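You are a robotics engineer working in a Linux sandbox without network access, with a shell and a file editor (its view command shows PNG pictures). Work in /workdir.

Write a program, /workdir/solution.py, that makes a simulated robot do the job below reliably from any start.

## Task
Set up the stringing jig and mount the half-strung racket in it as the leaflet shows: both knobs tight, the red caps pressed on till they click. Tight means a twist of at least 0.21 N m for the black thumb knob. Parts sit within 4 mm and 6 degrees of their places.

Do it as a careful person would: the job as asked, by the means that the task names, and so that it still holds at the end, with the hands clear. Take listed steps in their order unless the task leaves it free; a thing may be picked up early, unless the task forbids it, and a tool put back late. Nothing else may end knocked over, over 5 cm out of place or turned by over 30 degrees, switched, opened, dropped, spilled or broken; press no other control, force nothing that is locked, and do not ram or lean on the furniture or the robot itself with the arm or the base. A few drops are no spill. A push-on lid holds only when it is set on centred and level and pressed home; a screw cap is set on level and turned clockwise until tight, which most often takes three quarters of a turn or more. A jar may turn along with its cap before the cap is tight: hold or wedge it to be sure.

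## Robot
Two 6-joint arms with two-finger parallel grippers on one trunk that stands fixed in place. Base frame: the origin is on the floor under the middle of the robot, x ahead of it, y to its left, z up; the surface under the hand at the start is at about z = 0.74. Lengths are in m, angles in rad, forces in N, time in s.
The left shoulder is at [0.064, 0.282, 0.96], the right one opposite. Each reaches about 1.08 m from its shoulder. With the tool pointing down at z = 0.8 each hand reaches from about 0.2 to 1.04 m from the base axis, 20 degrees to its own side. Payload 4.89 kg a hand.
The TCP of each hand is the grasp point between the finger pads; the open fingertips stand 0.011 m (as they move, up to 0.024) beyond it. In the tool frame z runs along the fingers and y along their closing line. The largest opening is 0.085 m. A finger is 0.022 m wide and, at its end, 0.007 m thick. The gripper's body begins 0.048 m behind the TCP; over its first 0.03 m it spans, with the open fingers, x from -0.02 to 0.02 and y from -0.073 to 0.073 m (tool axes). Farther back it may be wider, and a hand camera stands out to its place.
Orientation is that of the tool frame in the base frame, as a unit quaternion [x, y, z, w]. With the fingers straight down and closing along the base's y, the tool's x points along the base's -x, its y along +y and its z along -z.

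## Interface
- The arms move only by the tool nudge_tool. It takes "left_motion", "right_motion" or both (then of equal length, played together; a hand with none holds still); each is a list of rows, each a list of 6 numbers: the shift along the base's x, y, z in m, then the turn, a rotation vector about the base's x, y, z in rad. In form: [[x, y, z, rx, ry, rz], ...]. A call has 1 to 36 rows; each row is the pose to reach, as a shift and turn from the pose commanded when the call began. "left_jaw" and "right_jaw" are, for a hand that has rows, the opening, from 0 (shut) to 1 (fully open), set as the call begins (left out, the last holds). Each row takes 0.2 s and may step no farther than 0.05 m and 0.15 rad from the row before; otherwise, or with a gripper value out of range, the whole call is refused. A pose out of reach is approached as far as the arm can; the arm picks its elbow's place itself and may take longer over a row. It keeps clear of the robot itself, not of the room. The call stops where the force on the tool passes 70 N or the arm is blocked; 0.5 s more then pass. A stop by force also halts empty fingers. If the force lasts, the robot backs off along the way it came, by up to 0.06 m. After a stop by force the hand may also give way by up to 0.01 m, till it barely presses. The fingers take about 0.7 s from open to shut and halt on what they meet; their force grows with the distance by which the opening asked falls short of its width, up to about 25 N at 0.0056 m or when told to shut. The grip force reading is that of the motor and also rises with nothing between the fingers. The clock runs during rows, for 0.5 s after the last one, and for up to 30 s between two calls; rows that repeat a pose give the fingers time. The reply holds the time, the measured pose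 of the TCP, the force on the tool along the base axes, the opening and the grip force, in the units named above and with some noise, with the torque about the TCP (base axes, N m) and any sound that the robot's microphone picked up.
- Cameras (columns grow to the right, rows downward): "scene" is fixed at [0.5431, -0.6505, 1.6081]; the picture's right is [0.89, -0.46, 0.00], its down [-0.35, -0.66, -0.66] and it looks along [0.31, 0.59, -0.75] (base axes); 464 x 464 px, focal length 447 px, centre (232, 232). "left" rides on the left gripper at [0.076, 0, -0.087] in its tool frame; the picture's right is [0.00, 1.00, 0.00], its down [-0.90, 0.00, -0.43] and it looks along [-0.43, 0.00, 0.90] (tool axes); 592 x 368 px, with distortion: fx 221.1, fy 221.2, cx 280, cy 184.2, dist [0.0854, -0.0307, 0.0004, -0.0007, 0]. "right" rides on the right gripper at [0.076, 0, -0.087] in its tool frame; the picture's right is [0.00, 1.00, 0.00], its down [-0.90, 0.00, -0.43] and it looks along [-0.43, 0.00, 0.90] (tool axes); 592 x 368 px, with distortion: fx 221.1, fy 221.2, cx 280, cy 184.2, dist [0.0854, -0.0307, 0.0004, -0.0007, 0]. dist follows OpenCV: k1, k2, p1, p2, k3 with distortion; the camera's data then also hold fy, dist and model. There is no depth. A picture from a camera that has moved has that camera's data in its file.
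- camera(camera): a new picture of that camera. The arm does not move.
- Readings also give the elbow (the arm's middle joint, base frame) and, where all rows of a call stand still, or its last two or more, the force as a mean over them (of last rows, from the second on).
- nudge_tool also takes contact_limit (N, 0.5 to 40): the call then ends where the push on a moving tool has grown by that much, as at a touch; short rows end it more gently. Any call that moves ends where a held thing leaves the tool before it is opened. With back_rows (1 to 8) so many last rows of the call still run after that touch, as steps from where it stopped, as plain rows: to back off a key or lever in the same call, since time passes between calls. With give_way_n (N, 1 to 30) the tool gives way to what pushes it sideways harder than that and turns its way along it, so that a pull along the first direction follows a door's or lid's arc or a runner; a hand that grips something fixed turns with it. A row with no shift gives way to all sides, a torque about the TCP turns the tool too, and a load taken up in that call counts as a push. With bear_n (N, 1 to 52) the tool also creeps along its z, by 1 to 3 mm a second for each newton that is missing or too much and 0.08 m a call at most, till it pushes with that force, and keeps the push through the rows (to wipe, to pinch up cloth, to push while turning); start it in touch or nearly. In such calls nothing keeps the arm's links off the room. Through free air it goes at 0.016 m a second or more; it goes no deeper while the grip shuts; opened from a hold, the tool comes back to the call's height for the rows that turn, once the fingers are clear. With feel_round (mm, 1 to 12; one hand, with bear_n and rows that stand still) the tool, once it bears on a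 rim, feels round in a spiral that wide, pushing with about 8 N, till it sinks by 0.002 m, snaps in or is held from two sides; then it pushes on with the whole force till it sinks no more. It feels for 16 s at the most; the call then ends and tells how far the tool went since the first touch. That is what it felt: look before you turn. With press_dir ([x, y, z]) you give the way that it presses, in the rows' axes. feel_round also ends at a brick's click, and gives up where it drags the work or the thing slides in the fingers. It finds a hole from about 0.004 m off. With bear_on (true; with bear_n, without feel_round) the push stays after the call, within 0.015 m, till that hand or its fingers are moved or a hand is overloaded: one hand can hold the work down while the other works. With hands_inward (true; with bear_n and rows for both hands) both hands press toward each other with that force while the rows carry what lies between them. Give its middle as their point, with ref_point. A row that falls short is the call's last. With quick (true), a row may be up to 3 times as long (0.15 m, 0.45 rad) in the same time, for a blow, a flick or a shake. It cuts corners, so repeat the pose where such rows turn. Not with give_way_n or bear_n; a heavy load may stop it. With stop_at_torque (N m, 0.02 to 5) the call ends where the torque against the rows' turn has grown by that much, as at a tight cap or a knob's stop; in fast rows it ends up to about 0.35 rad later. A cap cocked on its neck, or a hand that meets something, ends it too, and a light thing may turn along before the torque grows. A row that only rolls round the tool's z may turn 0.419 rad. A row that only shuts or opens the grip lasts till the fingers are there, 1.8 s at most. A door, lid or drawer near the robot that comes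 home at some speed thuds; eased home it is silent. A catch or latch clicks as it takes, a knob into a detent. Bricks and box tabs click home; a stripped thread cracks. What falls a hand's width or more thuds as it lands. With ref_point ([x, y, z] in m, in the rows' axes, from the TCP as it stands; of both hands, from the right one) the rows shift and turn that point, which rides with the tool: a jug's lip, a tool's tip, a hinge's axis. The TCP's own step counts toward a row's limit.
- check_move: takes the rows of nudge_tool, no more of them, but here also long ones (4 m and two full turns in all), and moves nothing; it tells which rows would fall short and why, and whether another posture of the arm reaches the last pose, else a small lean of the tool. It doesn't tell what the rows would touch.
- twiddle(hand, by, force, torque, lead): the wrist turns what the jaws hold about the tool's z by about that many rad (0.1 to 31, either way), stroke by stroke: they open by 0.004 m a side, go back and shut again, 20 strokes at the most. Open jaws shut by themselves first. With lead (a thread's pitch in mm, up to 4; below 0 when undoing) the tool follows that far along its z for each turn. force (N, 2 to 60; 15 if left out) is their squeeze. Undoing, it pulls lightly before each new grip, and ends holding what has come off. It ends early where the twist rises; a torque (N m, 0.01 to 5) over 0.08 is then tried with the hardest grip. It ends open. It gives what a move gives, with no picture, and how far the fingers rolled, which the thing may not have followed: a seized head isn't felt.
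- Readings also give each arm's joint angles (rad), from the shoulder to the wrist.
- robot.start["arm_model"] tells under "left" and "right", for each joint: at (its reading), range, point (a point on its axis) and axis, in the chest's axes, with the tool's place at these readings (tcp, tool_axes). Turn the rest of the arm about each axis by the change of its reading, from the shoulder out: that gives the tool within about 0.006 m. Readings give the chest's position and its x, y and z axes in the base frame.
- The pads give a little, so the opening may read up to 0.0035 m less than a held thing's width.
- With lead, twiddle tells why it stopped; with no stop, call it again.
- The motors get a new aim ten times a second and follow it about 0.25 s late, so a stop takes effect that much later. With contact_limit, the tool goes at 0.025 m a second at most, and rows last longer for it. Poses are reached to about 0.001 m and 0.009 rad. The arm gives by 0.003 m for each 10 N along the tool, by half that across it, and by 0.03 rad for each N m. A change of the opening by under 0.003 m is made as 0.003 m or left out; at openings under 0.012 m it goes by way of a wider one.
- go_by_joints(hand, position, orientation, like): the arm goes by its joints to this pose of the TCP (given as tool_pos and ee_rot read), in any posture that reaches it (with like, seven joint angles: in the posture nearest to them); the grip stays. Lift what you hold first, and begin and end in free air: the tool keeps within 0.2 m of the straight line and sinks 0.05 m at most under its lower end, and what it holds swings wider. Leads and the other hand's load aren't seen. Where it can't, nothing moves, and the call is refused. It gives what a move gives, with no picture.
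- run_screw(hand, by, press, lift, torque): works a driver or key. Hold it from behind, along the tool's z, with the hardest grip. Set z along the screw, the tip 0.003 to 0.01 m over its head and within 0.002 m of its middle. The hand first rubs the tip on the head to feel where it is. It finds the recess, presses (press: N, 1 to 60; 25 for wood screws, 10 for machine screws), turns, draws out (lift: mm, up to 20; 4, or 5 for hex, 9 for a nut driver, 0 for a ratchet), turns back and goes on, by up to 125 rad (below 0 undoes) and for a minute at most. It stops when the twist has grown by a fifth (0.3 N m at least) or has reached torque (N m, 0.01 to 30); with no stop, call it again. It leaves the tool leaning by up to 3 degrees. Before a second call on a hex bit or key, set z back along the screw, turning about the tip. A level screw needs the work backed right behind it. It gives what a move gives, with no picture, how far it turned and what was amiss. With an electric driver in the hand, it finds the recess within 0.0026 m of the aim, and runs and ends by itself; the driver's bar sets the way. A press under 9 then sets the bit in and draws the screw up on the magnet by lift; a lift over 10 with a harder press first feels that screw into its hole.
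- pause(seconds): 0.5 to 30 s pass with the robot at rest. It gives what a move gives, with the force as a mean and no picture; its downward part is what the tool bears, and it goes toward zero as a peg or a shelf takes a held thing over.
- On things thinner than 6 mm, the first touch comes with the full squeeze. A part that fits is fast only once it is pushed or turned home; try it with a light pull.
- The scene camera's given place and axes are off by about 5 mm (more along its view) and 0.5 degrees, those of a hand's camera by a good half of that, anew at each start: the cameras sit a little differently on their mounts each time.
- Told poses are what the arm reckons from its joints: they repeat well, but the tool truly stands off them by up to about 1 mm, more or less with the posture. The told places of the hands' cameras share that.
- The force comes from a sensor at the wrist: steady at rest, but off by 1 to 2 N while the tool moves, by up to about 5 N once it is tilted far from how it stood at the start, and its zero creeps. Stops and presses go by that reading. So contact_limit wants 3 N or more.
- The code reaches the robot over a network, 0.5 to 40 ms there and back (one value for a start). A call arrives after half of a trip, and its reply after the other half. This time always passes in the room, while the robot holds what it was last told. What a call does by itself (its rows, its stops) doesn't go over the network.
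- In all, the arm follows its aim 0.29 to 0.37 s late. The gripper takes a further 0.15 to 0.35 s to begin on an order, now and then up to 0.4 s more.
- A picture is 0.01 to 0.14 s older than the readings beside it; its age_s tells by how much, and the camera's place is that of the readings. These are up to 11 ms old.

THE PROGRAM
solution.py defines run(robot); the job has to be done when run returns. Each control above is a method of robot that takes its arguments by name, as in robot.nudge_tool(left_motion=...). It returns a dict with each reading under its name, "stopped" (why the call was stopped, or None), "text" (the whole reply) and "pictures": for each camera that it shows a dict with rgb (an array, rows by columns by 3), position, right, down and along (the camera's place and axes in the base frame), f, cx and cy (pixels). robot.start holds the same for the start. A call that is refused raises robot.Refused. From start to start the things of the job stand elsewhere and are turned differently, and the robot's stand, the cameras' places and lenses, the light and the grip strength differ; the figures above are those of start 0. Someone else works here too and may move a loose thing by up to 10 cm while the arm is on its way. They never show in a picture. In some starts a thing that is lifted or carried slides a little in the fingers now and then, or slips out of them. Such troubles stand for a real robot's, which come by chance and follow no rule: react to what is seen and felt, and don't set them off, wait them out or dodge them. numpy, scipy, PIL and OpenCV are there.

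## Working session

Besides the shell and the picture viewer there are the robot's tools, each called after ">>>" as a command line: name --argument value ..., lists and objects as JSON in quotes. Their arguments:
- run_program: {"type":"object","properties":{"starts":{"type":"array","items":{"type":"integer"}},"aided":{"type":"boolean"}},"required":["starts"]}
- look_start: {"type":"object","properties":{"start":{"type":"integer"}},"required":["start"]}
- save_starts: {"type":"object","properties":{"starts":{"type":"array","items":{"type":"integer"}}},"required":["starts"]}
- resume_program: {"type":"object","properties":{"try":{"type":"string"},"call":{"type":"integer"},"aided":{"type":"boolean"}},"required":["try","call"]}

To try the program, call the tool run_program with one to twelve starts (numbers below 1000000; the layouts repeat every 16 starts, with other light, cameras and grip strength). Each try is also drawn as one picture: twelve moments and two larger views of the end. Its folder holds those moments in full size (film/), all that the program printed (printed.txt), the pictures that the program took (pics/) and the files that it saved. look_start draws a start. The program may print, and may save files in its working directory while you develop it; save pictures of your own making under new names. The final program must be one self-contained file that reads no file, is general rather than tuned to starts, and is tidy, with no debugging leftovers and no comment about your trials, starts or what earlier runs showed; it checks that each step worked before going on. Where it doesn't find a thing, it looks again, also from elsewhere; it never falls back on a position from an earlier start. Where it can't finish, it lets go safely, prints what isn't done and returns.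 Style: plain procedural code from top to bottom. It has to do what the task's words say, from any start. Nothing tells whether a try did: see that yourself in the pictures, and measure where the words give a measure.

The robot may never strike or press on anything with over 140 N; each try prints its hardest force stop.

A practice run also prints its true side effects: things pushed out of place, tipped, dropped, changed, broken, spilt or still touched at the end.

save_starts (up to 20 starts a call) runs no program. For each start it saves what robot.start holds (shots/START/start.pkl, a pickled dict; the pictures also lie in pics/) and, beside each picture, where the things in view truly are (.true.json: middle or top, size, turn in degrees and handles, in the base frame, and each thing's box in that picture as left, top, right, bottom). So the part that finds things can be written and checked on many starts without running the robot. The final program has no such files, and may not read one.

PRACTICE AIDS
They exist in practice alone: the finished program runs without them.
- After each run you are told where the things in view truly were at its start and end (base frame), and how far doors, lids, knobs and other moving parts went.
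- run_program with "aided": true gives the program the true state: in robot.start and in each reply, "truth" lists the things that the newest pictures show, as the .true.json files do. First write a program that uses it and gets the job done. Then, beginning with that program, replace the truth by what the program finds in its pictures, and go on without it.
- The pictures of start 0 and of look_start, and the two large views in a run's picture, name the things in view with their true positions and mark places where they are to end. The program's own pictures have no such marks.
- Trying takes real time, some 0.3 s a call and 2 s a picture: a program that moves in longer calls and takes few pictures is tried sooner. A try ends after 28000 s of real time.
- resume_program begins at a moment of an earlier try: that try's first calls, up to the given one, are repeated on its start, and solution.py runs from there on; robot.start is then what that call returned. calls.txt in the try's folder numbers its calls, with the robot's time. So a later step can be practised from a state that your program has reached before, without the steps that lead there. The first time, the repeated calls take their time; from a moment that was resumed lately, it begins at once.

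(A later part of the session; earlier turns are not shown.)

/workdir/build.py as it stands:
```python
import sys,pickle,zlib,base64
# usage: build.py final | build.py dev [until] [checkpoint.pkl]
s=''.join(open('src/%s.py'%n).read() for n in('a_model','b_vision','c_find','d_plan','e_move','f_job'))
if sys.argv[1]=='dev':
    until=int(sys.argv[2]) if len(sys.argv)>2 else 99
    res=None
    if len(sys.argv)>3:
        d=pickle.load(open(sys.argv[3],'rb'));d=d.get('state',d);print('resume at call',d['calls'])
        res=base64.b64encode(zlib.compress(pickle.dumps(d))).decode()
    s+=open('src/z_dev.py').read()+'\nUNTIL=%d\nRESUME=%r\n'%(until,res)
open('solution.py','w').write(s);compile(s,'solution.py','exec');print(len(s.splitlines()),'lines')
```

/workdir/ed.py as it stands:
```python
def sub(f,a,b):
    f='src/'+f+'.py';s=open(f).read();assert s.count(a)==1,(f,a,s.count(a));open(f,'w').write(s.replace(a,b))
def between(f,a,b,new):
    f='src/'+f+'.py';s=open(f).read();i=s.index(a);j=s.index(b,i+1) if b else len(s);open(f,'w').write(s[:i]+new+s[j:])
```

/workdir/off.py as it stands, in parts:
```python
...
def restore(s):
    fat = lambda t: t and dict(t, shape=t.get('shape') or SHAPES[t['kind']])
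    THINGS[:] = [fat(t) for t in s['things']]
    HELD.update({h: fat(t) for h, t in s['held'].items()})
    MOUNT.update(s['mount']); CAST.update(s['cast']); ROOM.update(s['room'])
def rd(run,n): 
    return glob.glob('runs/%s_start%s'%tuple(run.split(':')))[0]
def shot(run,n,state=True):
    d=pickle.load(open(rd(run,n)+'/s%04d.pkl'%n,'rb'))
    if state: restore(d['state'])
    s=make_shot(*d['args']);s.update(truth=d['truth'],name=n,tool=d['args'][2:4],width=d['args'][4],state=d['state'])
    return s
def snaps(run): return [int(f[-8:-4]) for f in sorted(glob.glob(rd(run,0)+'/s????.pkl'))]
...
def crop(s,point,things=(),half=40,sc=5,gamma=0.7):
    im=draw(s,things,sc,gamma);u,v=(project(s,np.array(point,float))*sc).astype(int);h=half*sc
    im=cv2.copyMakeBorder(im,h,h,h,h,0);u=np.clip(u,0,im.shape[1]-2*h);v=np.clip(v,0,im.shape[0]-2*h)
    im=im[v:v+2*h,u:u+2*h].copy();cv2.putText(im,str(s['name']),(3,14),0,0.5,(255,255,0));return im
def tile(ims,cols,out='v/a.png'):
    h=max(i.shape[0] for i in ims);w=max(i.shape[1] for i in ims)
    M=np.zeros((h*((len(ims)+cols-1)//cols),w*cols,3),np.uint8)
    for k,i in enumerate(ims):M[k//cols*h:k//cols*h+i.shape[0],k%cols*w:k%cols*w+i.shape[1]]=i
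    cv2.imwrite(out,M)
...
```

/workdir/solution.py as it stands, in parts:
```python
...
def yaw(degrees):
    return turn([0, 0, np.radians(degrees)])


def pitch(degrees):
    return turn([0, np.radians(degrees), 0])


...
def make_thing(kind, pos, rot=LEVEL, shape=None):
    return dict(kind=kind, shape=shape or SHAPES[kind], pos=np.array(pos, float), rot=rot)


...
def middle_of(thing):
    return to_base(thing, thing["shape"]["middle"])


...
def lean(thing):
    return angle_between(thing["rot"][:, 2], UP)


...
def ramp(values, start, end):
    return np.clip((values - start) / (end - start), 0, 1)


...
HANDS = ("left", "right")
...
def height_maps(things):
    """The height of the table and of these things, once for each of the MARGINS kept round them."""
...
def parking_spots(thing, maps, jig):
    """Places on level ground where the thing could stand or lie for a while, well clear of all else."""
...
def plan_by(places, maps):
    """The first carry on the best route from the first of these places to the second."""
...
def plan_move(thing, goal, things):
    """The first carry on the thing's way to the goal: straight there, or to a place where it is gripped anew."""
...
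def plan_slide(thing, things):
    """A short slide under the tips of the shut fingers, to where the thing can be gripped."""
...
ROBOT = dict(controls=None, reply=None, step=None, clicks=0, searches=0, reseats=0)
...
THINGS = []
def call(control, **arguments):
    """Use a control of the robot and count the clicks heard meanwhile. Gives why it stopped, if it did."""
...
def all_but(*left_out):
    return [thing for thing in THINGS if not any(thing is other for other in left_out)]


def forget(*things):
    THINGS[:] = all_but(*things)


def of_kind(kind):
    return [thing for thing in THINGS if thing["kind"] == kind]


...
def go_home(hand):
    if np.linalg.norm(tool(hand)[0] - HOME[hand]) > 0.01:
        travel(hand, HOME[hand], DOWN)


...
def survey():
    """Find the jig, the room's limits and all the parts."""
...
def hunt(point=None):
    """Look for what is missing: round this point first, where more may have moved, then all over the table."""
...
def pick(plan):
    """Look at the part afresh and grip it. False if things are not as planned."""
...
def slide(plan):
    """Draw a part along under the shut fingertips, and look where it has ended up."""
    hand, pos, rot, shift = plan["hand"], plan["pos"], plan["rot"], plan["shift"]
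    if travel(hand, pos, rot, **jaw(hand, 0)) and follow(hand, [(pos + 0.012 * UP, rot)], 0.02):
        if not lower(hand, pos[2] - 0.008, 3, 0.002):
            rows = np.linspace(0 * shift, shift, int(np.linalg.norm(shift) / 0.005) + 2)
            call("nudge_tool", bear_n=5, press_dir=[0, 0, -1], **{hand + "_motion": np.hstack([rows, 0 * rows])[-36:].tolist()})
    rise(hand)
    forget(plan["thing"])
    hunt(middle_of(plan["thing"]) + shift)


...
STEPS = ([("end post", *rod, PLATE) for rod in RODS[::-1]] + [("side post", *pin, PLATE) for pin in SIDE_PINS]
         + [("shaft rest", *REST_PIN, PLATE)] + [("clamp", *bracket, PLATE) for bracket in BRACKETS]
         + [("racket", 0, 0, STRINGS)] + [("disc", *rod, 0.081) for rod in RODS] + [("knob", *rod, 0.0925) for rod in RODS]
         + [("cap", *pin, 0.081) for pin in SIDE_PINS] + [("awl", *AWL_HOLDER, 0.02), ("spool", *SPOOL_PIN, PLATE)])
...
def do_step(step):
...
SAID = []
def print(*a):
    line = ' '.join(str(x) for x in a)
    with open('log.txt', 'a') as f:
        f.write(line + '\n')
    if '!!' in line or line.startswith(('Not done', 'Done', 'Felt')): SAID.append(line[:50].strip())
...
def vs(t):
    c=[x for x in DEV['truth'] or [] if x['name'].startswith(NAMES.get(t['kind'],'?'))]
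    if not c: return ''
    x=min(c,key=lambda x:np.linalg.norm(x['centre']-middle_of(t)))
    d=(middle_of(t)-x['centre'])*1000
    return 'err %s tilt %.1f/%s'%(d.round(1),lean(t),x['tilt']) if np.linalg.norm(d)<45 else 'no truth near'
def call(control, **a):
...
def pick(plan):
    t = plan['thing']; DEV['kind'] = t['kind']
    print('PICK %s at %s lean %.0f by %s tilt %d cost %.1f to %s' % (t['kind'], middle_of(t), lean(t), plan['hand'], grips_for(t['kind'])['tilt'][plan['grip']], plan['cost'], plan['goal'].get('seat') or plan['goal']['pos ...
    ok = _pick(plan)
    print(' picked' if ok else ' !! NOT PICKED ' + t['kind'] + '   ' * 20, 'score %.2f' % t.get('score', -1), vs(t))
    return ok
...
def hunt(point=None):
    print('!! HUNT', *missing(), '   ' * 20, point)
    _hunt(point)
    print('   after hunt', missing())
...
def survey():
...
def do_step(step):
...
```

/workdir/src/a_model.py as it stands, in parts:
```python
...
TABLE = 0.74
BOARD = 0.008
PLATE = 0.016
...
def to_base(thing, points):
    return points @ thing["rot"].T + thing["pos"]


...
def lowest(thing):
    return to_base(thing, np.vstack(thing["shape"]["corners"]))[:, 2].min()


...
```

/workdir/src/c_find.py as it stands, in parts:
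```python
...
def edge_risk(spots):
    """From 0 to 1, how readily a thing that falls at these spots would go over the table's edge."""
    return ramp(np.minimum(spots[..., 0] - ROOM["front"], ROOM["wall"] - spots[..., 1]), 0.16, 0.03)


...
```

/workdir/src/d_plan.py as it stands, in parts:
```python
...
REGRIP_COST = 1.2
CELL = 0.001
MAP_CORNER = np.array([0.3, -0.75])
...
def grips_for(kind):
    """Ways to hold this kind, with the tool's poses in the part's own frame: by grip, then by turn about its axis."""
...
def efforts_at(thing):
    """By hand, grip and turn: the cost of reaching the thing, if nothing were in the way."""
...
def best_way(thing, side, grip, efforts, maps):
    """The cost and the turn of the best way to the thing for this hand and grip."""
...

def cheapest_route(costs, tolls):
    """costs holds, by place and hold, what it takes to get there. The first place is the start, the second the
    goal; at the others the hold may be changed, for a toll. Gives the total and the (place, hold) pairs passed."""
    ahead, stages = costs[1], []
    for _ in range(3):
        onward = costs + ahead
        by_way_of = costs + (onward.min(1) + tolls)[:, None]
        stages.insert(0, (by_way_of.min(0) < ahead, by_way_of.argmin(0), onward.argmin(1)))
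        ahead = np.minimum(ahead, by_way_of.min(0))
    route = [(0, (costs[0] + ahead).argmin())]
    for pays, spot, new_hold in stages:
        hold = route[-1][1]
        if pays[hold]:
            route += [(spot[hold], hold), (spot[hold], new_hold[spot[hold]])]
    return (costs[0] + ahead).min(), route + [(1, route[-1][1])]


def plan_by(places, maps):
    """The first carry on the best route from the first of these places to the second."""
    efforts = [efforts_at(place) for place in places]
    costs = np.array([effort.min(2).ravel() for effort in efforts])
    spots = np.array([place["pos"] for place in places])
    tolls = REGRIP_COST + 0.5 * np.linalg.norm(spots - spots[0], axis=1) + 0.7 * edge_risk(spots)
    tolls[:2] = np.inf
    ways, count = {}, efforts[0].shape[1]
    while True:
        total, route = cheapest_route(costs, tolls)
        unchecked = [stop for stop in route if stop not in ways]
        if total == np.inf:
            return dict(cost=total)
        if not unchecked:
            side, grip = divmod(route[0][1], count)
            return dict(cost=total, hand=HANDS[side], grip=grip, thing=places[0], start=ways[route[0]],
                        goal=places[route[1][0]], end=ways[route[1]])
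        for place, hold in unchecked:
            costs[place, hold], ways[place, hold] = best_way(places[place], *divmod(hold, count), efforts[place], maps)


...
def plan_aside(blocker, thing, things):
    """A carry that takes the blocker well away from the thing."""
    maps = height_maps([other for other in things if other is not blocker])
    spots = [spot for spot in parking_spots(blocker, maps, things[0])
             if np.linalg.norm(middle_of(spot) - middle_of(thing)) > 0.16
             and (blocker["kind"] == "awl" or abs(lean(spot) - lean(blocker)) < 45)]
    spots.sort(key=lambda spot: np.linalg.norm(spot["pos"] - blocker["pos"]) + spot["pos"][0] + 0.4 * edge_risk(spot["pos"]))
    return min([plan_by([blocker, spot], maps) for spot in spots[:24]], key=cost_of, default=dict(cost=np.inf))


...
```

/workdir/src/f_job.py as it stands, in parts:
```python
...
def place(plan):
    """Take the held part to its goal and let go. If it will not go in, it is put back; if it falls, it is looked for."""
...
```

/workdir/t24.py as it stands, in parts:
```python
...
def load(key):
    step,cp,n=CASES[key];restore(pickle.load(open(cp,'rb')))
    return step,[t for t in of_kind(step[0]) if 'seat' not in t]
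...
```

```bash
cd /workdir && grep -h "^PICK" runs/014_start64/log.txt | cut -c1-170 | head -12; diff <(cat v/src_014/d_plan.py) src/d_plan.py | head -150
```

```text
PICK end post at [ 0.7677 -0.2151  0.7808] lean 0 by left tilt 15 cost 0.5 to ('end post', 0.0, 0.111, 0.016)
PICK shaft rest at [ 0.8804 -0.3533  0.7682] lean 0 by right tilt 8 cost 6.5 to [ 0.786  -0.15    0.7403]
PICK end post at [ 0.8435 -0.3272  0.7598] lean 90 by right tilt 90 cost 5.4 to [ 0.6985 -0.48    0.7598]
PICK end post at [ 0.6662 -0.4799  0.7598] lean 90 by right tilt -22 cost 1.3 to ('end post', 0.0, -0.111, 0.016)
PICK side post at [ 0.7072 -0.206   0.7876] lean 0 by left tilt 15 cost 0.6 to ('side post', 0.0921, 0.075, 0.016)
PICK side post at [ 0.7076 -0.2619  0.7876] lean 0 by right tilt 22 cost 0.8 to ('side post', 0.0921, -0.0713, 0.016)
PICK side post at [ 0.7079 -0.318   0.7877] lean 0 by right tilt 8 cost 0.2 to ('side post', -0.0921, 0.075, 0.016)
PICK side post at [ 0.8426 -0.3998  0.7537] lean 90 by right tilt 70 cost 5.0 to [ 0.672  -0.492   0.7403]
PICK side post at [ 0.672  -0.492   0.7796] lean 0 by right tilt 0 cost 0.1 to ('side post', -0.0921, -0.0713, 0.016)
PICK shaft rest at [ 0.7857 -0.1502  0.7681] lean 0 by right tilt 0 cost 0.0 to ('shaft rest', 0.0, -0.285, 0.016)
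PICK clamp at [ 0.6506 -0.2205  0.777 ] lean 0 by left tilt 8 cost 0.2 to ('clamp', -0.022, 0.035, 0.016)
PICK clamp at [ 0.7234 -0.3959  0.777 ] lean 0 by right tilt 8 cost 0.4 to ('clamp', 0.022, -0.035, 0.016)
134a135
>         forms += [(deep, tilt, 0.6) for tilt in (160, 180, -160)]
140,141c141,143
<             room = max(width / 2, 0.011 * (kind == "racket")) - 0.002 - 0.011 * abs(np.cos(np.radians(tilt)))
<             crossing = (0, 0, fingertip(width) - min(0.0052, room / abs(np.sin(np.radians(tilt)))))
---
>             half = {"racket": 0.011, "clamp": 0.0225 - width / 2}.get(kind, width / 2)
>             room = half - 0.002 - 0.011 * abs(np.cos(np.radians(tilt)))
>             crossing = (0, 0, fingertip(width) - min(0.0052, room / max(abs(np.sin(np.radians(tilt))), 0.5)))
191,208c193,219
< def parking_spots(thing, maps, lying, jig):
<     """Places on the bare table or a board where the thing could stand or lie for a while, well clear of all else."""
<     rots = ([yaw(way) @ pitch(90) for way in range(0, 360, 60)] if lying
<             else [yaw(spin) for spin in ((0, 90) if thing["kind"] == "clamp" else (0,))])
<     radius = thing["shape"]["radius"] if lying else thing["shape"]["high"][:, :2].max()
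<     heights, square = maps[0], np.ones((2 * round((radius + 0.01) / CELL) + 1,) * 2)
<     level = (cv2.dilate(heights, square) - cv2.erode(heights, square) < 0.001) & (heights < TABLE + BOARD + 0.002)
<     cells = np.argwhere(level[::6, ::6]) * 6
<     floors = np.where(heights[tuple(cells.T)] > TABLE + BOARD / 2, TABLE + BOARD, TABLE)
<     spots = np.column_stack([cells * CELL + MAP_CORNER, floors])
<     across, along, _ = to_own(jig, spots).T
<     spots = spots[on_table(spots, 0.08 if lying else 0.045) & (across < 0.14) & (along > -0.55)
<                   & ((abs(across) > 0.07) | (along > 0))]
<     chosen = []
<     while len(spots):
<         chosen.append(spots[0])
<         spots = spots[np.linalg.norm(spots - spots[0], axis=1) > (0.09 if lying else 0.045)]
<     return [resting(thing["kind"], spot, rot, spot[2]) for spot in chosen for rot in rots]
---
> def parking_postures(thing):
>     """Upright; for a thing that is not, also lying or on its head."""
>     kind = thing["kind"]
>     upright = [yaw(spin) for spin in {"awl": (), "clamp": (0, 90)}.get(kind, (0,))]
>     lying = [yaw(way) @ pitch(97 if kind == "clamp" else 90) for way in range(0, 360, 60)]
>     return upright + lying * int(lean(thing) > 45 or kind == "awl") + [pitch(180)] * int(lean(thing) > 135)
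> 
> 
> def parking_spots(thing, maps, jig):
>     """Places on level ground where the thing could stand or lie for a while, well clear of all else."""
>     pool = np.ones((7, 7))
>     high, low = cv2.dilate(maps[0], pool)[::6, ::6], cv2.erode(maps[0], pool)[::6, ::6]
>     places = []
>     for rot in parking_postures(thing):
>         lying = abs(rot[2, 2]) < 0.5
>         shadow = to_base(resting(thing["kind"], 0 * UP, rot), np.vstack(thing["shape"]["corners"]))[:, 1::-1]
>         cells = np.round(shadow / (6 * CELL)).astype(np.int32) + 12
>         footprint = cv2.dilate(cv2.fillConvexPoly(np.zeros((25, 25), np.uint8), cv2.convexHull(cells.copy()), 1), pool[:3, :3])
>         level = (cv2.dilate(high, footprint) - cv2.erode(low, footprint) < 0.001) & (high < TABLE + PLATE + 0.002)
>         spots = np.column_stack([np.argwhere(level) * 6 * CELL + MAP_CORNER, np.round(high[level] - 0.0008, 3)])
>         across, along, up = to_own(jig, spots).T
>         spots = spots[on_table(spots, 0.08 if lying else 0.045) & (across < 0.14) & (along > -0.55)
>                       & ((abs(across) > 0.07) | (along > 0)) & ((up < PLATE - 0.002) | lying)]
>         while len(spots):
>             places.append(resting(thing["kind"], spots[0], rot, spots[0, 2]))
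>             spots = spots[np.linalg.norm(spots - spots[0], axis=1) > (0.08 if lying else 0.045)]
>     return places
215c226
<     for _ in range(2):
---
>     for _ in range(3):
258,260c269
<         postures = [False] * (thing["kind"] != "awl") + [True] * int(lean(thing) > 45 and thing["kind"] != "clamp")
<         plan = plan_by([thing, goal] + [spot for lying in postures for spot in parking_spots(thing, maps, lying, things[0])],
<                        maps)
---
>         plan = plan_by([thing, goal] + parking_spots(thing, maps, things[0]), maps)
267,268c276,278
<     spots = [spot for spot in parking_spots(blocker, maps, blocker["kind"] == "awl" or 45 < lean(blocker) < 135, things[0])
<              if np.linalg.norm(middle_of(spot) - middle_of(thing)) > 0.16]
---
>     spots = [spot for spot in parking_spots(blocker, maps, things[0])
>              if np.linalg.norm(middle_of(spot) - middle_of(thing)) > 0.16
>              and (blocker["kind"] == "awl" or abs(lean(spot) - lean(blocker)) < 45)]
289a300,330
> 
> 
> def can_grip(thing, maps):
>     efforts = efforts_at(thing)
>     return any(best_way(thing, side, grip, efforts, maps)[0] < 4 for side, grip in np.argwhere(efforts.min(2) < 4))
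> 
> 
> def plan_slide(thing, things):
>     """A short slide under the tips of the shut fingers, to where the thing can be gripped."""
>     shape, maps = thing["shape"], height_maps([other for other in things if other is not thing])
>     centres, body = to_base(thing, (shape["low"] + shape["high"]) / 2), (shape["high"] - shape["low"]).prod(1).argmax()
>     top = np.r_[centres[body, :2], to_base(thing, shape["corners"][body])[:, 2].max()]
>     rots = np.array([yaw(way) @ pitch(tip) @ yaw(spin - way) @ DOWN for tip in (0, 12, 24, 36)
>                      for way in range(0, 360 if tip else 1, 30) for spin in range(0, 360, 30)])
>     places = top - fingertip(0) * rots[:, :, 2] + UP * 0.004 * np.linalg.norm(rots[:, 2, :2], axis=1)[:, None]
>     axis, fingers = unit(thing["rot"][:, 2] * [1, 1, 0] + 1e-6), skin(finger_solids(0), 0.004)
>     shifts = [length * yaw(way) @ axis for length in np.arange(0.03, 0.22, 0.02) for way in range(0, 360, 15)]
>     for shift in sorted(shifts, key=lambda shift: np.linalg.norm(shift) + 0.4 * shift[0]):
>         stations = np.linspace(0 * shift, shift, int(np.linalg.norm(shift) / 0.008) + 2)
>         swept = (centres[shape["colours"] != "hole"] + stations[:, None]).reshape(-1, 3)
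>         if (heights_under(maps[0], swept) > swept[:, 2] + 0.002).any() or edge_risk(top + shift) > 0.7:
>             continue
>         if not all(can_grip(dict(thing, pos=thing["pos"] + share * shift), maps) for share in (1, 0.85)):
>             continue
>         for hand in HANDS:
>             spans = np.maximum(stretch(hand, places + 0.1 * UP, rots), stretch(hand, places + shift, rots))
>             for pos, rot in zip(places[spans < REACH], rots[spans < REACH]):
>                 points = np.vstack([fingers @ rot.T + pos, arm_skin(hand, pos, rot)])
>                 if all(crowding(maps, points + station) < np.inf for station in stations):
>                     return dict(thing=thing, hand=hand, pos=pos, rot=rot, shift=shift)
>     return None
```

```bash
cd /workdir && pkill -f t3.py; cat v/t3a.txt; python - <<'E'
from ed import *
sub('d_plan','''    spots = np.array([place["pos"] for place in places])
    tolls = REGRIP_COST + 0.5 * np.linalg.norm(spots - spots[0], axis=1) + 0.7 * edge_risk(spots)
    tolls[:2] = np.inf
''','''    tolls = np.array([np.inf] * 2 + [parking_toll(places[0], place) for place in places[2:]])
''')
sub('d_plan','''def cheapest_route(''','''def parking_toll(thing, place):
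    """The cost of setting the thing down at this place: more far away, near the table's edge or on the jig."""
    on_jig = lowest(place) > TABLE + (BOARD + PLATE) / 2
    return REGRIP_COST + 0.5 * np.linalg.norm(place["pos"] - thing["pos"]) + 0.7 * edge_risk(place["pos"]) + 2 * on_jig


def cheapest_route(''')
sub('d_plan','''    spots.sort(key=lambda spot: np.linalg.norm(spot["pos"] - blocker["pos"]) + spot["pos"][0] + 0.4 * edge_risk(spot["pos"]))
''','''    spots.sort(key=lambda spot: parking_toll(blocker, spot) + 0.5 * spot["pos"][0])
''')
E
(python t3.py 012:32 012:33 009:18 009:19 013:36 012:37 012:38 012:39 > v/t3a.txt 2>&1 &) ; python t3.py 010:24 010:25 013:42 010:27 013:44 013:45 013:46 010:31; cat v/t3a.txt
```

```text
32 82s/19 *shaft R8 6.5@0.79,-0.15 | end R90 5.4@L0.80,-0.02 | side R70 5.0@0.67,-0.49
33 24s/3 
18 25s/3 
19 26s/3 
24 26s/3 
25 39s/8 shaft R70 4.8@0.67,-0.44 | disc L38 2.5(0.1, 0.9) | knob L15 2.0@0.74,-0.20
42 73s/13 side R62 4.3(0.3, 0.9) | knob L105 6.9@L0.74,0.40 | knob L30 2.8@0.76,0.40
27 33s/6 disc L45 2.9(0.0, 0.9)
44 53s/14 knob L8 1.9@0.74,-0.16 | knob L105 6.9@L0.74,0.38 | knob L30 2.8@0.76,0.37
45 25s/2 disc L38 2.1(0.0, 0.3)
46 84s/17 side R62 3.7(0.3, 0.3) | disc L55 3.7(0.1, 0.9) | knob L105 7.2@L0.74,0.35 | knob L30 2.8@0.76,0.35
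31 50s/10 knob L105 7.1@L0.73,0.41 | knob L38 2.9@0.76,0.40
32 78s/18 *shaft R8 6.5@0.79,-0.15 | end R90 5.4@L0.70,-0.50 | side R70 5.0@0.67,-0.49
33 25s/3 
18 26s/3 
19 27s/3 
36 76s/22 side R62 3.5(0.3, 0.1) | *shaft R0 6.0@0.76,-0.16 | side R70 5.0@0.67,-0.44 | disc L45 2.7(0.1, 0.3)
37 32s/3 disc L30 1.9(0.3, 0.3) | knob L8 2.0@0.76,-0.11 | cap L45 2.1
38 62s/18 shaft R62 3.3 | *awl L55 6.3@L0.71,0.46 | disc L30 2.7(0.9, 0.3) | awl L55 2.6
```

```bash
cd /workdir && sleep 30; tail -1 v/t3a.txt; grep -h "^PICK" runs/014_start70/log.txt runs/012_start38/log.txt | grep -v "to ('" | cut -c1-170;  grep -h "^PICK awl" runs/014_start70/log.txt
```

```text
39 59s/9 shaft R62 3.4 | knob L105 7.2@L0.74,0.40 | knob L30 2.8@0.76,0.40 | cap L55 3.0(0.0, 0.3)
PICK awl at [0.9557 0.3043 0.801 ] lean 0 by left tilt 55 cost 5.2 to [0.7195 0.4564 0.7472]
PICK knob at [0.8764 0.3762 0.7596] lean 0 by left tilt 0 cost 1.7 to [0.714  0.102  0.7393]
PICK awl at [0.9551 0.3045 0.801 ] lean 0 by left tilt 55 cost 6.0 to [0.617  0.27   0.7472]
PICK knob at [0.8756 0.3761 0.7596] lean 0 by left tilt 0 cost 1.5 to [0.672  0.162  0.7393]
PICK knob at [0.9534 0.4162 0.7597] lean 0 by left tilt 8 cost 1.6 to [0.672  0.162  0.7393]
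PICK cap at [0.8592 0.4421 0.7571] lean 0 by left tilt 0 cost 5.9 to [0.63   0.192  0.7403]
PICK knob at [0.8553 0.3962 0.7633] lean 90 by left tilt 70 cost 4.8 to [0.63   0.396  0.7393]
PICK knob at [0.6599 0.5654 0.7553] lean 90 by left tilt 30 cost 2.9 to [0.63   0.444  0.7393]
PICK awl at [0.9557 0.3043 0.801 ] lean 0 by left tilt 55 cost 5.2 to [0.7195 0.4564 0.7472]
PICK awl at [0.7455 0.4143 0.7472] lean 90 by left tilt 55 cost 2.6 to ('awl', 0.062, 0.172, 0.02)
```

```bash
cd /workdir && python - <<'E'
from ed import *
sub('f_job','''            rows = np.linspace(0 * shift, shift, int(np.linalg.norm(shift) / 0.005) + 2)
            call("nudge_tool", bear_n=5, press_dir=[0, 0, -1], **{hand + "_motion": np.hstack([rows, 0 * rows])[-36:].tolist()})
''','''            rows = np.outer(ramp(np.arange(36), 3, 33), np.r_[shift, 0, 0, 0])
            call("nudge_tool", bear_n=5, press_dir=[0, 0, -1], **{hand + "_motion": rows.tolist()})
''')
E
cat > src/z_exp.py <<'E'

# ---- practice only: experiments with odd postures
import os, re
def go(thing, rots):
    global parking_postures
    maps = height_maps(all_but(thing))
    keep = parking_postures; parking_postures = lambda t: rots
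    spots = parking_spots(thing, maps, THINGS[0]); parking_postures = keep
    spots.sort(key=lambda s: parking_toll(thing, s) + 2 * edge_risk(s['pos']))
    plan = min((plan_by([thing, s], maps) for s in spots[:60]), key=cost_of)
    print('EXP go', thing['kind'], plan['cost'])
    others = all_but(thing)
    if plan['cost'] < np.inf and pick(plan): place(plan)
    return again(thing['kind'], others)
def again(kind, others):
    return next((t for t in of_kind(kind) if not any(t is o for o in others)), None)
def relook(thing):
    others = all_but(thing); p = middle_of(thing); forget(thing); hunt(p)
    t = again(thing['kind'], others)
    print('EXP relook', thing['kind'], 'was lean %.0f' % lean(thing), t and ('lean %.0f score %.2f' % (lean(t), t['score']), vs(t)))
    return t
def LY(kind): return [yaw(w) @ pitch(97 if kind == 'clamp' else 90) for w in range(0, 360, 60)]
def back(thing, goal):
    for _ in range(5):
        if thing is None or lean(thing) < 10: break
        others = all_but(thing)
        plan = plan_move(thing, dict(goal), THINGS)
        print('EXP back', plan['cost'])
        if plan['cost'] == np.inf: break
        if pick(plan): place(plan)
        thing = again(goal['kind'], others)
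    print('EXP end', goal['kind'], thing and lean(thing))
def easiest(kind):
    return min((t for t in of_kind(kind) if lean(t) < 10), key=lambda t: t['pos'][0])
def flip(kind):
    t = easiest(kind); goal = make_thing(kind, t['pos'], t['rot'])
    t = go(t, LY(kind))
    t = t and go(t, [pitch(180)])
    t = t and relook(t)
    back(t, goal)
def try_slide(t):
    others = all_but(t); p = middle_of(t)
    plan = plan_slide(t, THINGS)
    print('EXP slide', t['kind'], p, plan and (plan['hand'], plan['shift']))
    if plan:
        plan['shift'] = plan['shift'] * 1.5
        slide(plan); t = again(t['kind'], others)
        print('EXP slid', t and (middle_of(t) - p, lean(t)))
    return t
def run(robot):
    ROBOT.update(controls=robot, reply=robot.start, step=None, clicks=0, searches=0, reseats=0)
    n = int(re.findall(r'start(\d+)', os.getcwd())[-1]) if 'start' in os.getcwd() else -1
    builtins.print(os.getcwd(), n)
    if n < 0: return
    survey()
    if n == 33:
        flip('cap')
    if n == 17:
        flip('disc')
    if n == 49:
        flip('knob')
    if n == 18:
        t = go(easiest('clamp'), LY('clamp')); t = t and relook(t)
        t = t and try_slide(t)
        do_step(STEPS[7]); do_step(STEPS[8])
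    if n == 19:
        t = go(of_kind('awl')[0], LY('awl')); t = t and relook(t)
        t = t and try_slide(t)
        do_step(STEPS[18])
        try_slide(easiest('cap'))
    for hand in HANDS: go_home(hand)
    builtins.print('; '.join(SAID)[-400:])
E
python build.py dev && cat src/z_exp.py >> solution.py && python -c "compile(open('solution.py').read(),'s','exec')"
```

```text
1979 lines
```

>>> run_program --starts '[33,17,49,18,19]' --aided true

```text
start 33: the program ran to its end; ended at 215 s after 87 calls; force stops 0; side effects: none; picture: runs/017_start33/film.png
truly, at the start (base frame, m): stringing jig base middle [0.858, -0.011, 0.793], turned -90.0 degrees; silver end post middle [0.768, -0.215, 0.78], turned -90.0 degrees; white clamp disc middle [0.979, 0.547, 0.754], turned 57.0 degrees; silver end post middle [0.863, -0.362, 0.772], turned 157.0 degrees; white clamp disc middle [0.958, 0.453, 0.754], turned -90.0 degrees; blue side post middle [0.708, -0.206, 0.787], turned -90.0 degrees; blue side post middle [0.708, -0.262, 0.787], turned -90.0 degrees; blue side post middle [0.708, -0.318, 0.787], turned -90.0 degrees; blue side post middle [0.708, -0.374, 0.787], turned -90.0 degrees; brass string clamp middle [0.633, -0.224, 0.777], turned 70.0 degrees; brass string clamp middle [0.651, -0.3, 0.777], turned -90.0 degrees; green shaft rest middle [0.765, -0.351, 0.776], turned -177.0 degrees; purple string spool middle [0.996, 0.356, 0.759], turned 2.0 degrees; yellow setting awl middle [0.955, 0.305, 0.801], turned -90.0 degrees; half-strung racket middle [0.685, 0.19, 0.751], turned -7.0 degrees; black thumb knob middle [0.934, 0.372, 0.76], turned -18.0 degrees
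truly, at the end (base frame, m): stringing jig base middle [0.858, -0.011, 0.793], turned -90.0 degrees; silver end post middle [0.768, -0.215, 0.78], turned -90.0 degrees; white clamp disc middle [0.979, 0.547, 0.754], turned 57.0 degrees; silver end post middle [0.863, -0.362, 0.772], turned 157.0 degrees; white clamp disc middle [0.958, 0.453, 0.754], turned -90.0 degrees; blue side post middle [0.708, -0.206, 0.787], turned -90.0 degrees; blue side post middle [0.708, -0.262, 0.787], turned -90.0 degrees; blue side post middle [0.708, -0.318, 0.787], turned -90.0 degrees; blue side post middle [0.708, -0.374, 0.787], turned -90.0 degrees; brass string clamp middle [0.633, -0.224, 0.777], turned 70.0 degrees; brass string clamp middle [0.651, -0.3, 0.777], turned -90.0 degrees; green shaft rest middle [0.765, -0.351, 0.776], turned -177.0 degrees; purple string spool middle [0.996, 0.356, 0.759], turned 2.0 degrees; yellow setting awl middle [0.955, 0.305, 0.801], turned -90.0 degrees; half-strung racket middle [0.685, 0.19, 0.751], turned -7.0 degrees; black thumb knob middle [0.934, 0.372, 0.76], turned -18.0 degrees
/workdir/runs/017_start33 33
!! HUNT cap

start 17: the program ran to its end; ended at 198 s after 75 calls; force stops 0; side effects: none; picture: runs/017_start17/film.png
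truly, at the start (base frame, m): stringing jig base middle [0.858, -0.011, 0.793], turned -90.0 degrees; silver end post middle [0.768, -0.215, 0.78], turned -90.0 degrees; white clamp disc middle [0.979, 0.547, 0.754], turned 57.0 degrees; silver end post middle [0.863, -0.362, 0.772], turned 157.0 degrees; white clamp disc middle [0.958, 0.453, 0.754], turned -90.0 degrees; blue side post middle [0.708, -0.206, 0.787], turned -90.0 degrees; blue side post middle [0.708, -0.262, 0.787], turned -90.0 degrees; blue side post middle [0.708, -0.318, 0.787], turned -90.0 degrees; blue side post middle [0.708, -0.374, 0.787], turned -90.0 degrees; brass string clamp middle [0.633, -0.224, 0.777], turned 70.0 degrees; brass string clamp middle [0.651, -0.3, 0.777], turned -90.0 degrees; green shaft rest middle [0.765, -0.351, 0.776], turned -177.0 degrees; purple string spool middle [0.996, 0.356, 0.759], turned 2.0 degrees; yellow setting awl middle [0.955, 0.305, 0.801], turned -90.0 degrees; half-strung racket middle [0.685, 0.19, 0.751], turned -7.0 degrees; black thumb knob middle [0.934, 0.372, 0.76], turned -18.0 degrees
truly, at the end (base frame, m): stringing jig base middle [0.858, -0.011, 0.793], turned -90.0 degrees; silver end post middle [0.768, -0.215, 0.78], turned -90.0 degrees; white clamp disc middle [0.979, 0.547, 0.754], turned 57.0 degrees; silver end post middle [0.863, -0.362, 0.772], turned 157.0 degrees; white clamp disc middle [0.692, 0.429, 0.753], turned 35.0 degrees; blue side post middle [0.708, -0.206, 0.787], turned -90.0 degrees; blue side post middle [0.708, -0.262, 0.787], turned -90.0 degrees; blue side post middle [0.708, -0.318, 0.787], turned -90.0 degrees; blue side post middle [0.708, -0.374, 0.787], turned -90.0 degrees; brass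 string clamp middle [0.633, -0.224, 0.777], turned 70.0 degrees; brass string clamp middle [0.651, -0.3, 0.777], turned -90.0 degrees; green shaft rest middle [0.765, -0.351, 0.776], turned -177.0 degrees; purple string spool middle [0.996, 0.356, 0.759], turned 2.0 degrees; yellow setting awl middle [0.955, 0.305, 0.801], turned -90.0 degrees; half-strung racket middle [0.685, 0.19, 0.751], turned -7.0 degrees; black thumb knob middle [0.934, 0.372, 0.76], turned -18.0 degrees
/workdir/runs/017_start17 17
!! HUNT disc; !! NOT PLACED disc no truth near; !! HUNT disc

start 49: the program ran to its end; ended at 218 s after 87 calls; force stops 0; side effects: none; picture: runs/017_start49/film.png
truly, at the start (base frame, m): stringing jig base middle [0.858, -0.011, 0.793], turned -90.0 degrees; silver end post middle [0.768, -0.215, 0.78], turned -90.0 degrees; white clamp disc middle [0.979, 0.547, 0.754], turned 57.0 degrees; silver end post middle [0.863, -0.362, 0.772], turned 157.0 degrees; white clamp disc middle [0.958, 0.453, 0.754], turned -90.0 degrees; blue side post middle [0.708, -0.206, 0.787], turned -90.0 degrees; blue side post middle [0.708, -0.262, 0.787], turned -90.0 degrees; blue side post middle [0.708, -0.318, 0.787], turned -90.0 degrees; blue side post middle [0.708, -0.374, 0.787], turned -90.0 degrees; brass string clamp middle [0.633, -0.224, 0.777], turned 70.0 degrees; brass string clamp middle [0.651, -0.3, 0.777], turned -90.0 degrees; green shaft rest middle [0.765, -0.351, 0.776], turned -177.0 degrees; purple string spool middle [0.996, 0.356, 0.759], turned 2.0 degrees; yellow setting awl middle [0.955, 0.305, 0.801], turned -90.0 degrees; half-strung racket middle [0.685, 0.19, 0.751], turned -7.0 degrees; black thumb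 knob middle [0.934, 0.372, 0.76], turned -18.0 degrees
truly, at the end (base frame, m): stringing jig base middle [0.858, -0.011, 0.793], turned -90.0 degrees; silver end post middle [0.768, -0.215, 0.78], turned -90.0 degrees; white clamp disc middle [0.979, 0.547, 0.754], turned 57.0 degrees; silver end post middle [0.863, -0.362, 0.772], turned 157.0 degrees; white clamp disc middle [0.958, 0.453, 0.754], turned -90.0 degrees; blue side post middle [0.708, -0.206, 0.787], turned -90.0 degrees; blue side post middle [0.708, -0.262, 0.787], turned -90.0 degrees; blue side post middle [0.708, -0.318, 0.787], turned -90.0 degrees; blue side post middle [0.708, -0.374, 0.787], turned -90.0 degrees; brass string clamp middle [0.633, -0.224, 0.777], turned 70.0 degrees; brass string clamp middle [0.651, -0.3, 0.777], turned -90.0 degrees; green shaft rest middle [0.765, -0.351, 0.776], turned -177.0 degrees; purple string spool middle [0.996, 0.356, 0.759], turned 2.0 degrees; yellow setting awl middle [0.955, 0.305, 0.801], turned -90.0 degrees; half-strung racket middle [0.685, 0.19, 0.751], turned -7.0 degrees; black thumb knob middle [0.934, 0.372, 0.76], turned -18.0 degrees
/workdir/runs/017_start49 49
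!! HUNT knob

start 18: the program ran to its end; ended at 512 s after 149 calls; force stops 0; side effects: none; picture: runs/017_start18/film.png
truly, at the start (base frame, m): stringing jig base middle [0.858, -0.011, 0.793], turned -90.0 degrees; silver end post middle [0.768, -0.215, 0.78], turned -90.0 degrees; white clamp disc middle [0.958, 0.529, 0.754], turned -90.0 degrees; silver end post middle [0.861, -0.314, 0.772], turned 59.0 degrees; white clamp disc middle [0.958, 0.453, 0.754], turned -90.0 degrees; blue side post middle [0.708, -0.206, 0.787], turned -90.0 degrees; blue side post middle [0.708, -0.262, 0.787], turned -90.0 degrees; blue side post middle [0.708, -0.318, 0.787], turned -90.0 degrees; blue side post middle [0.711, -0.364, 0.787], turned 101.0 degrees; brass string clamp middle [0.651, -0.22, 0.777], turned -90.0 degrees; brass string clamp middle [0.651, -0.3, 0.777], turned -90.0 degrees; green shaft rest middle [0.768, -0.365, 0.776], turned -90.0 degrees; purple string spool middle [0.891, 0.315, 0.761], turned 96.0 degrees; yellow setting awl middle [0.955, 0.305, 0.801], turned -90.0 degrees; half-strung racket middle [0.685, 0.19, 0.751], turned -7.0 degrees; black thumb knob middle [0.955, 0.377, 0.76], turned 180.0 degrees
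truly, at the end (base frame, m): stringing jig base middle [0.858, -0.011, 0.793], turned -90.0 degrees; silver end post middle [0.768, -0.215, 0.78], turned -90.0 degrees; white clamp disc middle [0.958, 0.529, 0.754], turned -90.0 degrees; silver end post middle [0.861, -0.314, 0.772], turned 59.0 degrees; white clamp disc middle [0.958, 0.453, 0.754], turned -90.0 degrees; blue side post middle [0.708, -0.206, 0.787], turned -90.0 degrees; blue side post middle [0.708, -0.262, 0.787], turned -90.0 degrees; blue side post middle [0.708, -0.318, 0.787], turned -90.0 degrees; blue side post middle [0.711, -0.364, 0.787], turned 101.0 degrees; brass string clamp middle [0.836, 0.071, 0.785], turned -90.0 degrees; brass string clamp middle [0.725, 0.015, 0.758], turned 16.0 degrees; green shaft rest middle [0.768, -0.365, 0.776], turned -90.0 degrees; purple string spool middle [0.891, 0.315, 0.761], turned 96.0 degrees; yellow setting awl middle [0.955, 0.305, 0.801], turned -90.0 degrees; half-strung racket middle [0.685, 0.19, 0.751], turned -7.0 degrees; black thumb knob middle [0.955, 0.377, 0.76], turned 180.0 degrees
/workdir/runs/017_start18 18
!! HUNT clamp; !! HUNT clamp; !! HUNT clamp; !! HUNT clamp; !! HUNT clamp; !! HUNT clamp; !! HUNT clamp; !! HUNT clamp; !! STEP FAILED ('clamp', 0.022, -0.035, 0.016)

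start 19: the program ran to its end; ended at 283 s after 108 calls; force stops 0; side effects: none; picture: runs/017_start19/film.png
truly, at the start (base frame, m): stringing jig base middle [0.858, -0.011, 0.793], turned -90.0 degrees; silver end post middle [0.768, -0.215, 0.78], turned -90.0 degrees; white clamp disc middle [0.958, 0.529, 0.754], turned -90.0 degrees; silver end post middle [0.846, -0.349, 0.772], turned -42.0 degrees; white clamp disc middle [0.93, 0.434, 0.754], turned 29.0 degrees; blue side post middle [0.712, -0.185, 0.787], turned 174.0 degrees; blue side post middle [0.708, -0.262, 0.787], turned -90.0 degrees; blue side post middle [0.631, -0.274, 0.787], turned 157.0 degrees; blue side post middle [0.708, -0.34, 0.787], turned -89.0 degrees; brass string clamp middle [0.651, -0.22, 0.777], turned -90.0 degrees; brass string clamp middle [0.612, -0.337, 0.774], turned -177.0 degrees; green shaft rest middle [0.781, -0.354, 0.776], turned 17.0 degrees; purple string spool middle [0.873, 0.305, 0.761], turned -90.0 degrees; yellow setting awl middle [0.955, 0.305, 0.801], turned -90.0 degrees; half-strung racket middle [0.685, 0.19, 0.751], turned -7.0 degrees; black thumb knob middle [0.986, 0.368, 0.76], turned -122.0 degrees
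truly, at the end (base frame, m): stringing jig base middle [0.858, -0.011, 0.793], turned -90.0 degrees; silver end post middle [0.768, -0.215, 0.78], turned -90.0 degrees; white clamp disc middle [0.958, 0.529, 0.754], turned -90.0 degrees; silver end post middle [0.846, -0.349, 0.772], turned -42.0 degrees; white clamp disc middle [0.93, 0.434, 0.754], turned 29.0 degrees; blue side post middle [0.712, -0.185, 0.787], turned 174.0 degrees; blue side post middle [0.708, -0.262, 0.787], turned -90.0 degrees; blue side post middle [0.631, -0.274, 0.787], turned 157.0 degrees; blue side post middle [0.708, -0.34, 0.787], turned -89.0 degrees; brass string clamp middle [0.651, -0.22, 0.777], turned -90.0 degrees; brass string clamp middle [0.612, -0.337, 0.774], turned -177.0 degrees; green shaft rest middle [0.781, -0.354, 0.776], turned 17.0 degrees; purple string spool middle [0.873, 0.305, 0.761], turned -90.0 degrees; yellow setting awl middle [0.921, 0.208, 0.809], turned 31.0 degrees; half-strung racket middle [0.685, 0.19, 0.751], turned -7.0 degrees; black thumb knob middle [0.986, 0.368, 0.76], turned -122.0 degrees
/workdir/runs/017_start19 19
!! HUNT awl; !! HUNT awl; !! HUNT cap
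```

```bash
cd /workdir; for s in 33 17 49 18 19; do echo "== $s"; grep -E "^(EXP|PICK|!!| picked| placed| !!)" runs/017_start$s/log.txt | sed 's/  */ /g' | cut -c1-170; done
```

```text
== 33
EXP go cap 1.5770533576148729
PICK cap at [ 0.6424 -0.368 0.7569] lean 0 by right tilt 30 cost 1.6 to [ 0.7465 -0.474 0.7548]
 picked score 0.86 
 placed 
EXP go cap inf
!! HUNT cap [ 0.7378 -0.4769 0.7548]
EXP relook cap was lean 90 ('lean 90 score 0.83', '')
EXP back 1.576761683162785
PICK cap at [ 0.7378 -0.476 0.7547] lean 90 by right tilt 30 cost 1.6 to [ 0.6424 -0.368 0.7483]
 picked score 0.89 
 placed 
EXP end cap 0.0
== 17
EXP go disc 1.933377218949373
PICK disc at [0.9594 0.4525 0.754 ] lean 0 by left tilt -38 cost 1.9 to [0.7318 0.384 0.7709]
 picked score 0.54 err [2. 0.8 0. ] tilt 0.0/0
!! HUNT disc [0.726 0.384 0.7709]
 !! NOT PLACED disc no truth near
EXP go disc inf
!! HUNT disc [0.6935 0.4291 0.7541]
EXP relook disc was lean 0 ('lean 0 score 0.44', 'err [ 1.6 -0.1 1.1] tilt 0.0/179')
EXP end disc 0.0
== 49
EXP go knob 1.887938612759771
PICK knob at [0.905 0.298 0.7597] lean 0 by left tilt 38 cost 1.9 to [ 0.7802 -0.1667 0.7556]
 picked score 0.65 no truth near
 placed no truth near
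EXP go knob inf
!! HUNT knob [ 0.7766 -0.1546 0.7556]
EXP relook knob was lean 90 ('lean 90 score 0.59', 'no truth near')
EXP back 2.161611811855747
PICK knob at [ 0.7762 -0.1547 0.7556] lean 90 by left tilt 45 cost 2.2 to [0.905 0.298 0.7473]
 picked score 0.65 no truth near
 placed no truth near
EXP end knob 0.0
== 18
EXP go clamp 2.7470827688850306
PICK clamp at [ 0.6509 -0.2999 0.777 ] lean 0 by right tilt 55 cost 2.7 to [ 0.7944 -0.0069 0.7702]
 picked score 0.59 err [-1.7 0.3 0. ] tilt 0.0/0
 placed err [ 0.9 -0.1 0.6] tilt 97.0/98
!! HUNT clamp [0.7809 0.0189 0.7666]
EXP relook clamp was lean 97 ('lean 96 score 0.29', 'err [ 0.4 -0.1 -0.7] tilt 96.4/98')
EXP slide clamp [0.7804 0.0189 0.7653] ('left', array([-0.03 , 0.0002, 0. ]))
!! HUNT clamp [0.7354 0.0192 0.7653]
EXP slid (array([-0.0541, -0.0042, -0.0084]), np.float64(101.39616771977188))
PICK clamp at [ 0.6514 -0.22 0.777 ] lean 0 by left tilt 8 cost 0.2 to ('clamp', -0.022, 0.035, 0.016)
 picked score 0.52 err [0. 0. 0.] tilt 0.0/0
 placed err [ 0.2 -0.4 0. ] tilt 0.0/0
!! HUNT clamp [0.7264 0.0147 0.7569]
!! HUNT clamp [0.726 0.0146 0.7564]
!! HUNT clamp [0.7259 0.0147 0.7563]
!! HUNT clamp [0.7262 0.0148 0.7564]
!! HUNT clamp [0.7262 0.0148 0.7568]
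!! HUNT clamp [0.7262 0.0147 0.7561]
!! STEP FAILED ('clamp', 0.022, -0.035, 0.016)
== 19
EXP go awl 4.13289572241522
PICK awl at [0.9558 0.3043 0.801 ] lean 0 by left tilt 70 cost 4.1 to [0.8455 0.4864 0.7552]
 picked score 0.46 err [-1.3 0.1 -0. ] tilt 0.0/0
 placed err [ 0.3 -1. 0.2] tilt 90.0/90
!! HUNT awl [0.8693 0.444 0.7552]
EXP relook awl was lean 90 ('lean 90 score 0.54', 'err [ 1.4 -1.5 0.2] tilt 90.0/90')
EXP slide awl [0.8704 0.4435 0.7552] ('left', array([-0.03, 0. , 0. ]))
!! HUNT awl [0.8254 0.4435 0.7552]
EXP slid (array([-0.0222, 0.0056, -0. ]), np.float64(90.00000000020418))
PICK awl at [0.8482 0.4491 0.7552] lean 90 by left tilt 70 cost 3.3 to ('awl', 0.062, 0.172, 0.02)
 picked score 0.56 err [ 1.1 -0.5 0.2] tilt 90.0/90
 placed err [-0.9 0.3 0. ] tilt 0.0/0
EXP slide cap [0.8857 0.5382 0.7568] ('left', array([-0.0245, 0. , 0.0173]))
!! HUNT cap [0.849 0.5382 0.7828]
EXP slid (array([-0.0159, -0.0024, 0.0059]), np.float64(90.0000000004187))
```

```bash
cd /workdir && cat > t28.py <<'E'
from off import *
restore(pickle.load(open(rd('017:18',0)+'/cp09.pkl','rb')))
t=[t for t in of_kind('clamp') if 'seat' not in t][0]
maps=height_maps(all_but(t));eff=efforts_at(t);g=grips_for(t['kind'])
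print(middle_of(t),t['rot'],t['score'],t['square'],lowest(t))
C=np.array([[best_way(t,s,k,eff,maps)[0] for k in range(eff.shape[1])] for s in (0,1)])
print([(HANDS[s][0],int(g['tilt'][k]),g['width'][k],round(C[s,k],1)) for s,k in np.argwhere(np.isfinite(eff.min(2)))])
H=maps[0];im=cv2.cvtColor(np.clip((H-0.72)*1800,0,255).astype(np.uint8),cv2.COLOR_GRAY2BGR)
for c in t['shape']['corners']:
    cv2.polylines(im,[cv2.convexHull(np.round((to_base(t,c)[:,:2]-MAP_CORNER)/CELL).astype(np.int32)[:,::-1].copy())],True,(0,0,255),1)
x,y=((middle_of(t)[:2]-MAP_CORNER)/CELL).astype(int)
im=np.ascontiguousarray(im[x-150:x+150,y-150:y+150][::-1,::-1])
ims=[cv2.resize(im,(400,400))]
for n in snaps('017:18')[-3:]:
    s=shot('017:18',n,False);ims.append(crop(s,middle_of(t),[t],half=50,sc=4))
for n in snaps('017:17')[-4:]:
    s=shot('017:17',n);ims.append(crop(s,[0.692,0.429,0.753],[],half=33,sc=6))
tile(ims,4)
E
python t28.py
```

```text
[0.7262 0.0146 0.7563] [[ 0.4772 -0.8582 -0.1892]
 [-0.0873 -0.2605  0.9615]
 [-0.8745 -0.4423 -0.1992]] 0.4260669748467218 False 0.7387852514437019
[('l', 38, np.float64(0.03), np.float64(inf)), ('l', 45, np.float64(0.03), np.float64(inf)), ('l', -38, np.float64(0.03), np.float64(inf)), ('l', -45, np.float64(0.03), np.float64(inf)), ('l', 38, np.float64(0.03), np.float64(inf)), ('l', 45, np.float64(0.03), np.float64(inf)), ('l', -38, np.float64(0.03), np.float64(inf)), ('l', -45, np.float64(0.03), np.float64(inf)), ('l', 55, np.float64(0.03), np.float64(inf)), ('l', -55, np.float64(0.03), np.float64(inf)), ('l', 62, np.float64(0.03), np.float64(inf)), ('l', -62, np.float64(0.03), np.float64(inf)), ('l', 70, np.float64(0.03), np.float64(inf)), ('l', -70, np.float64(0.03), np.float64(inf)), ('l', 80, np.float64(0.03), np.float64(inf)), ('l', -80, np.float64(0.03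), np.float64(inf)), ('l', 90, np.float64(0.03), np.float64(inf)), ('l', -90, np.float64(0.03), np.float64(inf)), ('l', 105, np.float64(0.03), np.float64(inf)), ('l', -105, np.float64(0.03), np.float64(inf)), ('l', 120, np.float64(0.03), np.float64(inf)), ('l', -120, np.float64(0.03), np.float64(inf)), ('l', 132, np.float64(0.03), np.float64(inf)), ('l', -132, np.float64(0.03), np.float64(inf)), ('l', 144, np.float64(0.03), np.float64(inf)), ('l', -144, np.float64(0.03), np.float64(inf)), ('r', 55, np.float64(0.03), np.float64(inf)), ('r', -55, np.float64(0.03), np.float64(inf)), ('r', 62, np.float64(0.03), np.float64(inf)), ('r', -62, np.float64(0.03), np.float64(inf)), ('r', 70, np.float64(0.03), np.float64(inf)), ('r', -70, np.float64(0.03), np.float64(inf)), ('r', 80, np.float64(0.03), np.float64(inf)), ('r', -80, np.float64(0.03), np.float64(inf)), ('r', 90, np.float64(0.03), np.float64(inf)), ('r', -90, np.float64(0.03), np.float64(inf)), ('r', 105, np.float64(0.03), np.float64(inf)), ('r', -105, np.float64(0.03), np.float64(inf)), ('r', 120, np.float64(0.03), np.float64(inf)), ('r', -120, np.float64(0.03), np.float64(inf)), ('r', 132, np.float64(0.03), np.float64(inf)), ('r', -132, np.float64(0.03), np.float64(inf)), ('r', 144, np.float64(0.03), np.float64(inf)), ('r', -144, np.float64(0.03), np.float64(inf))]
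```

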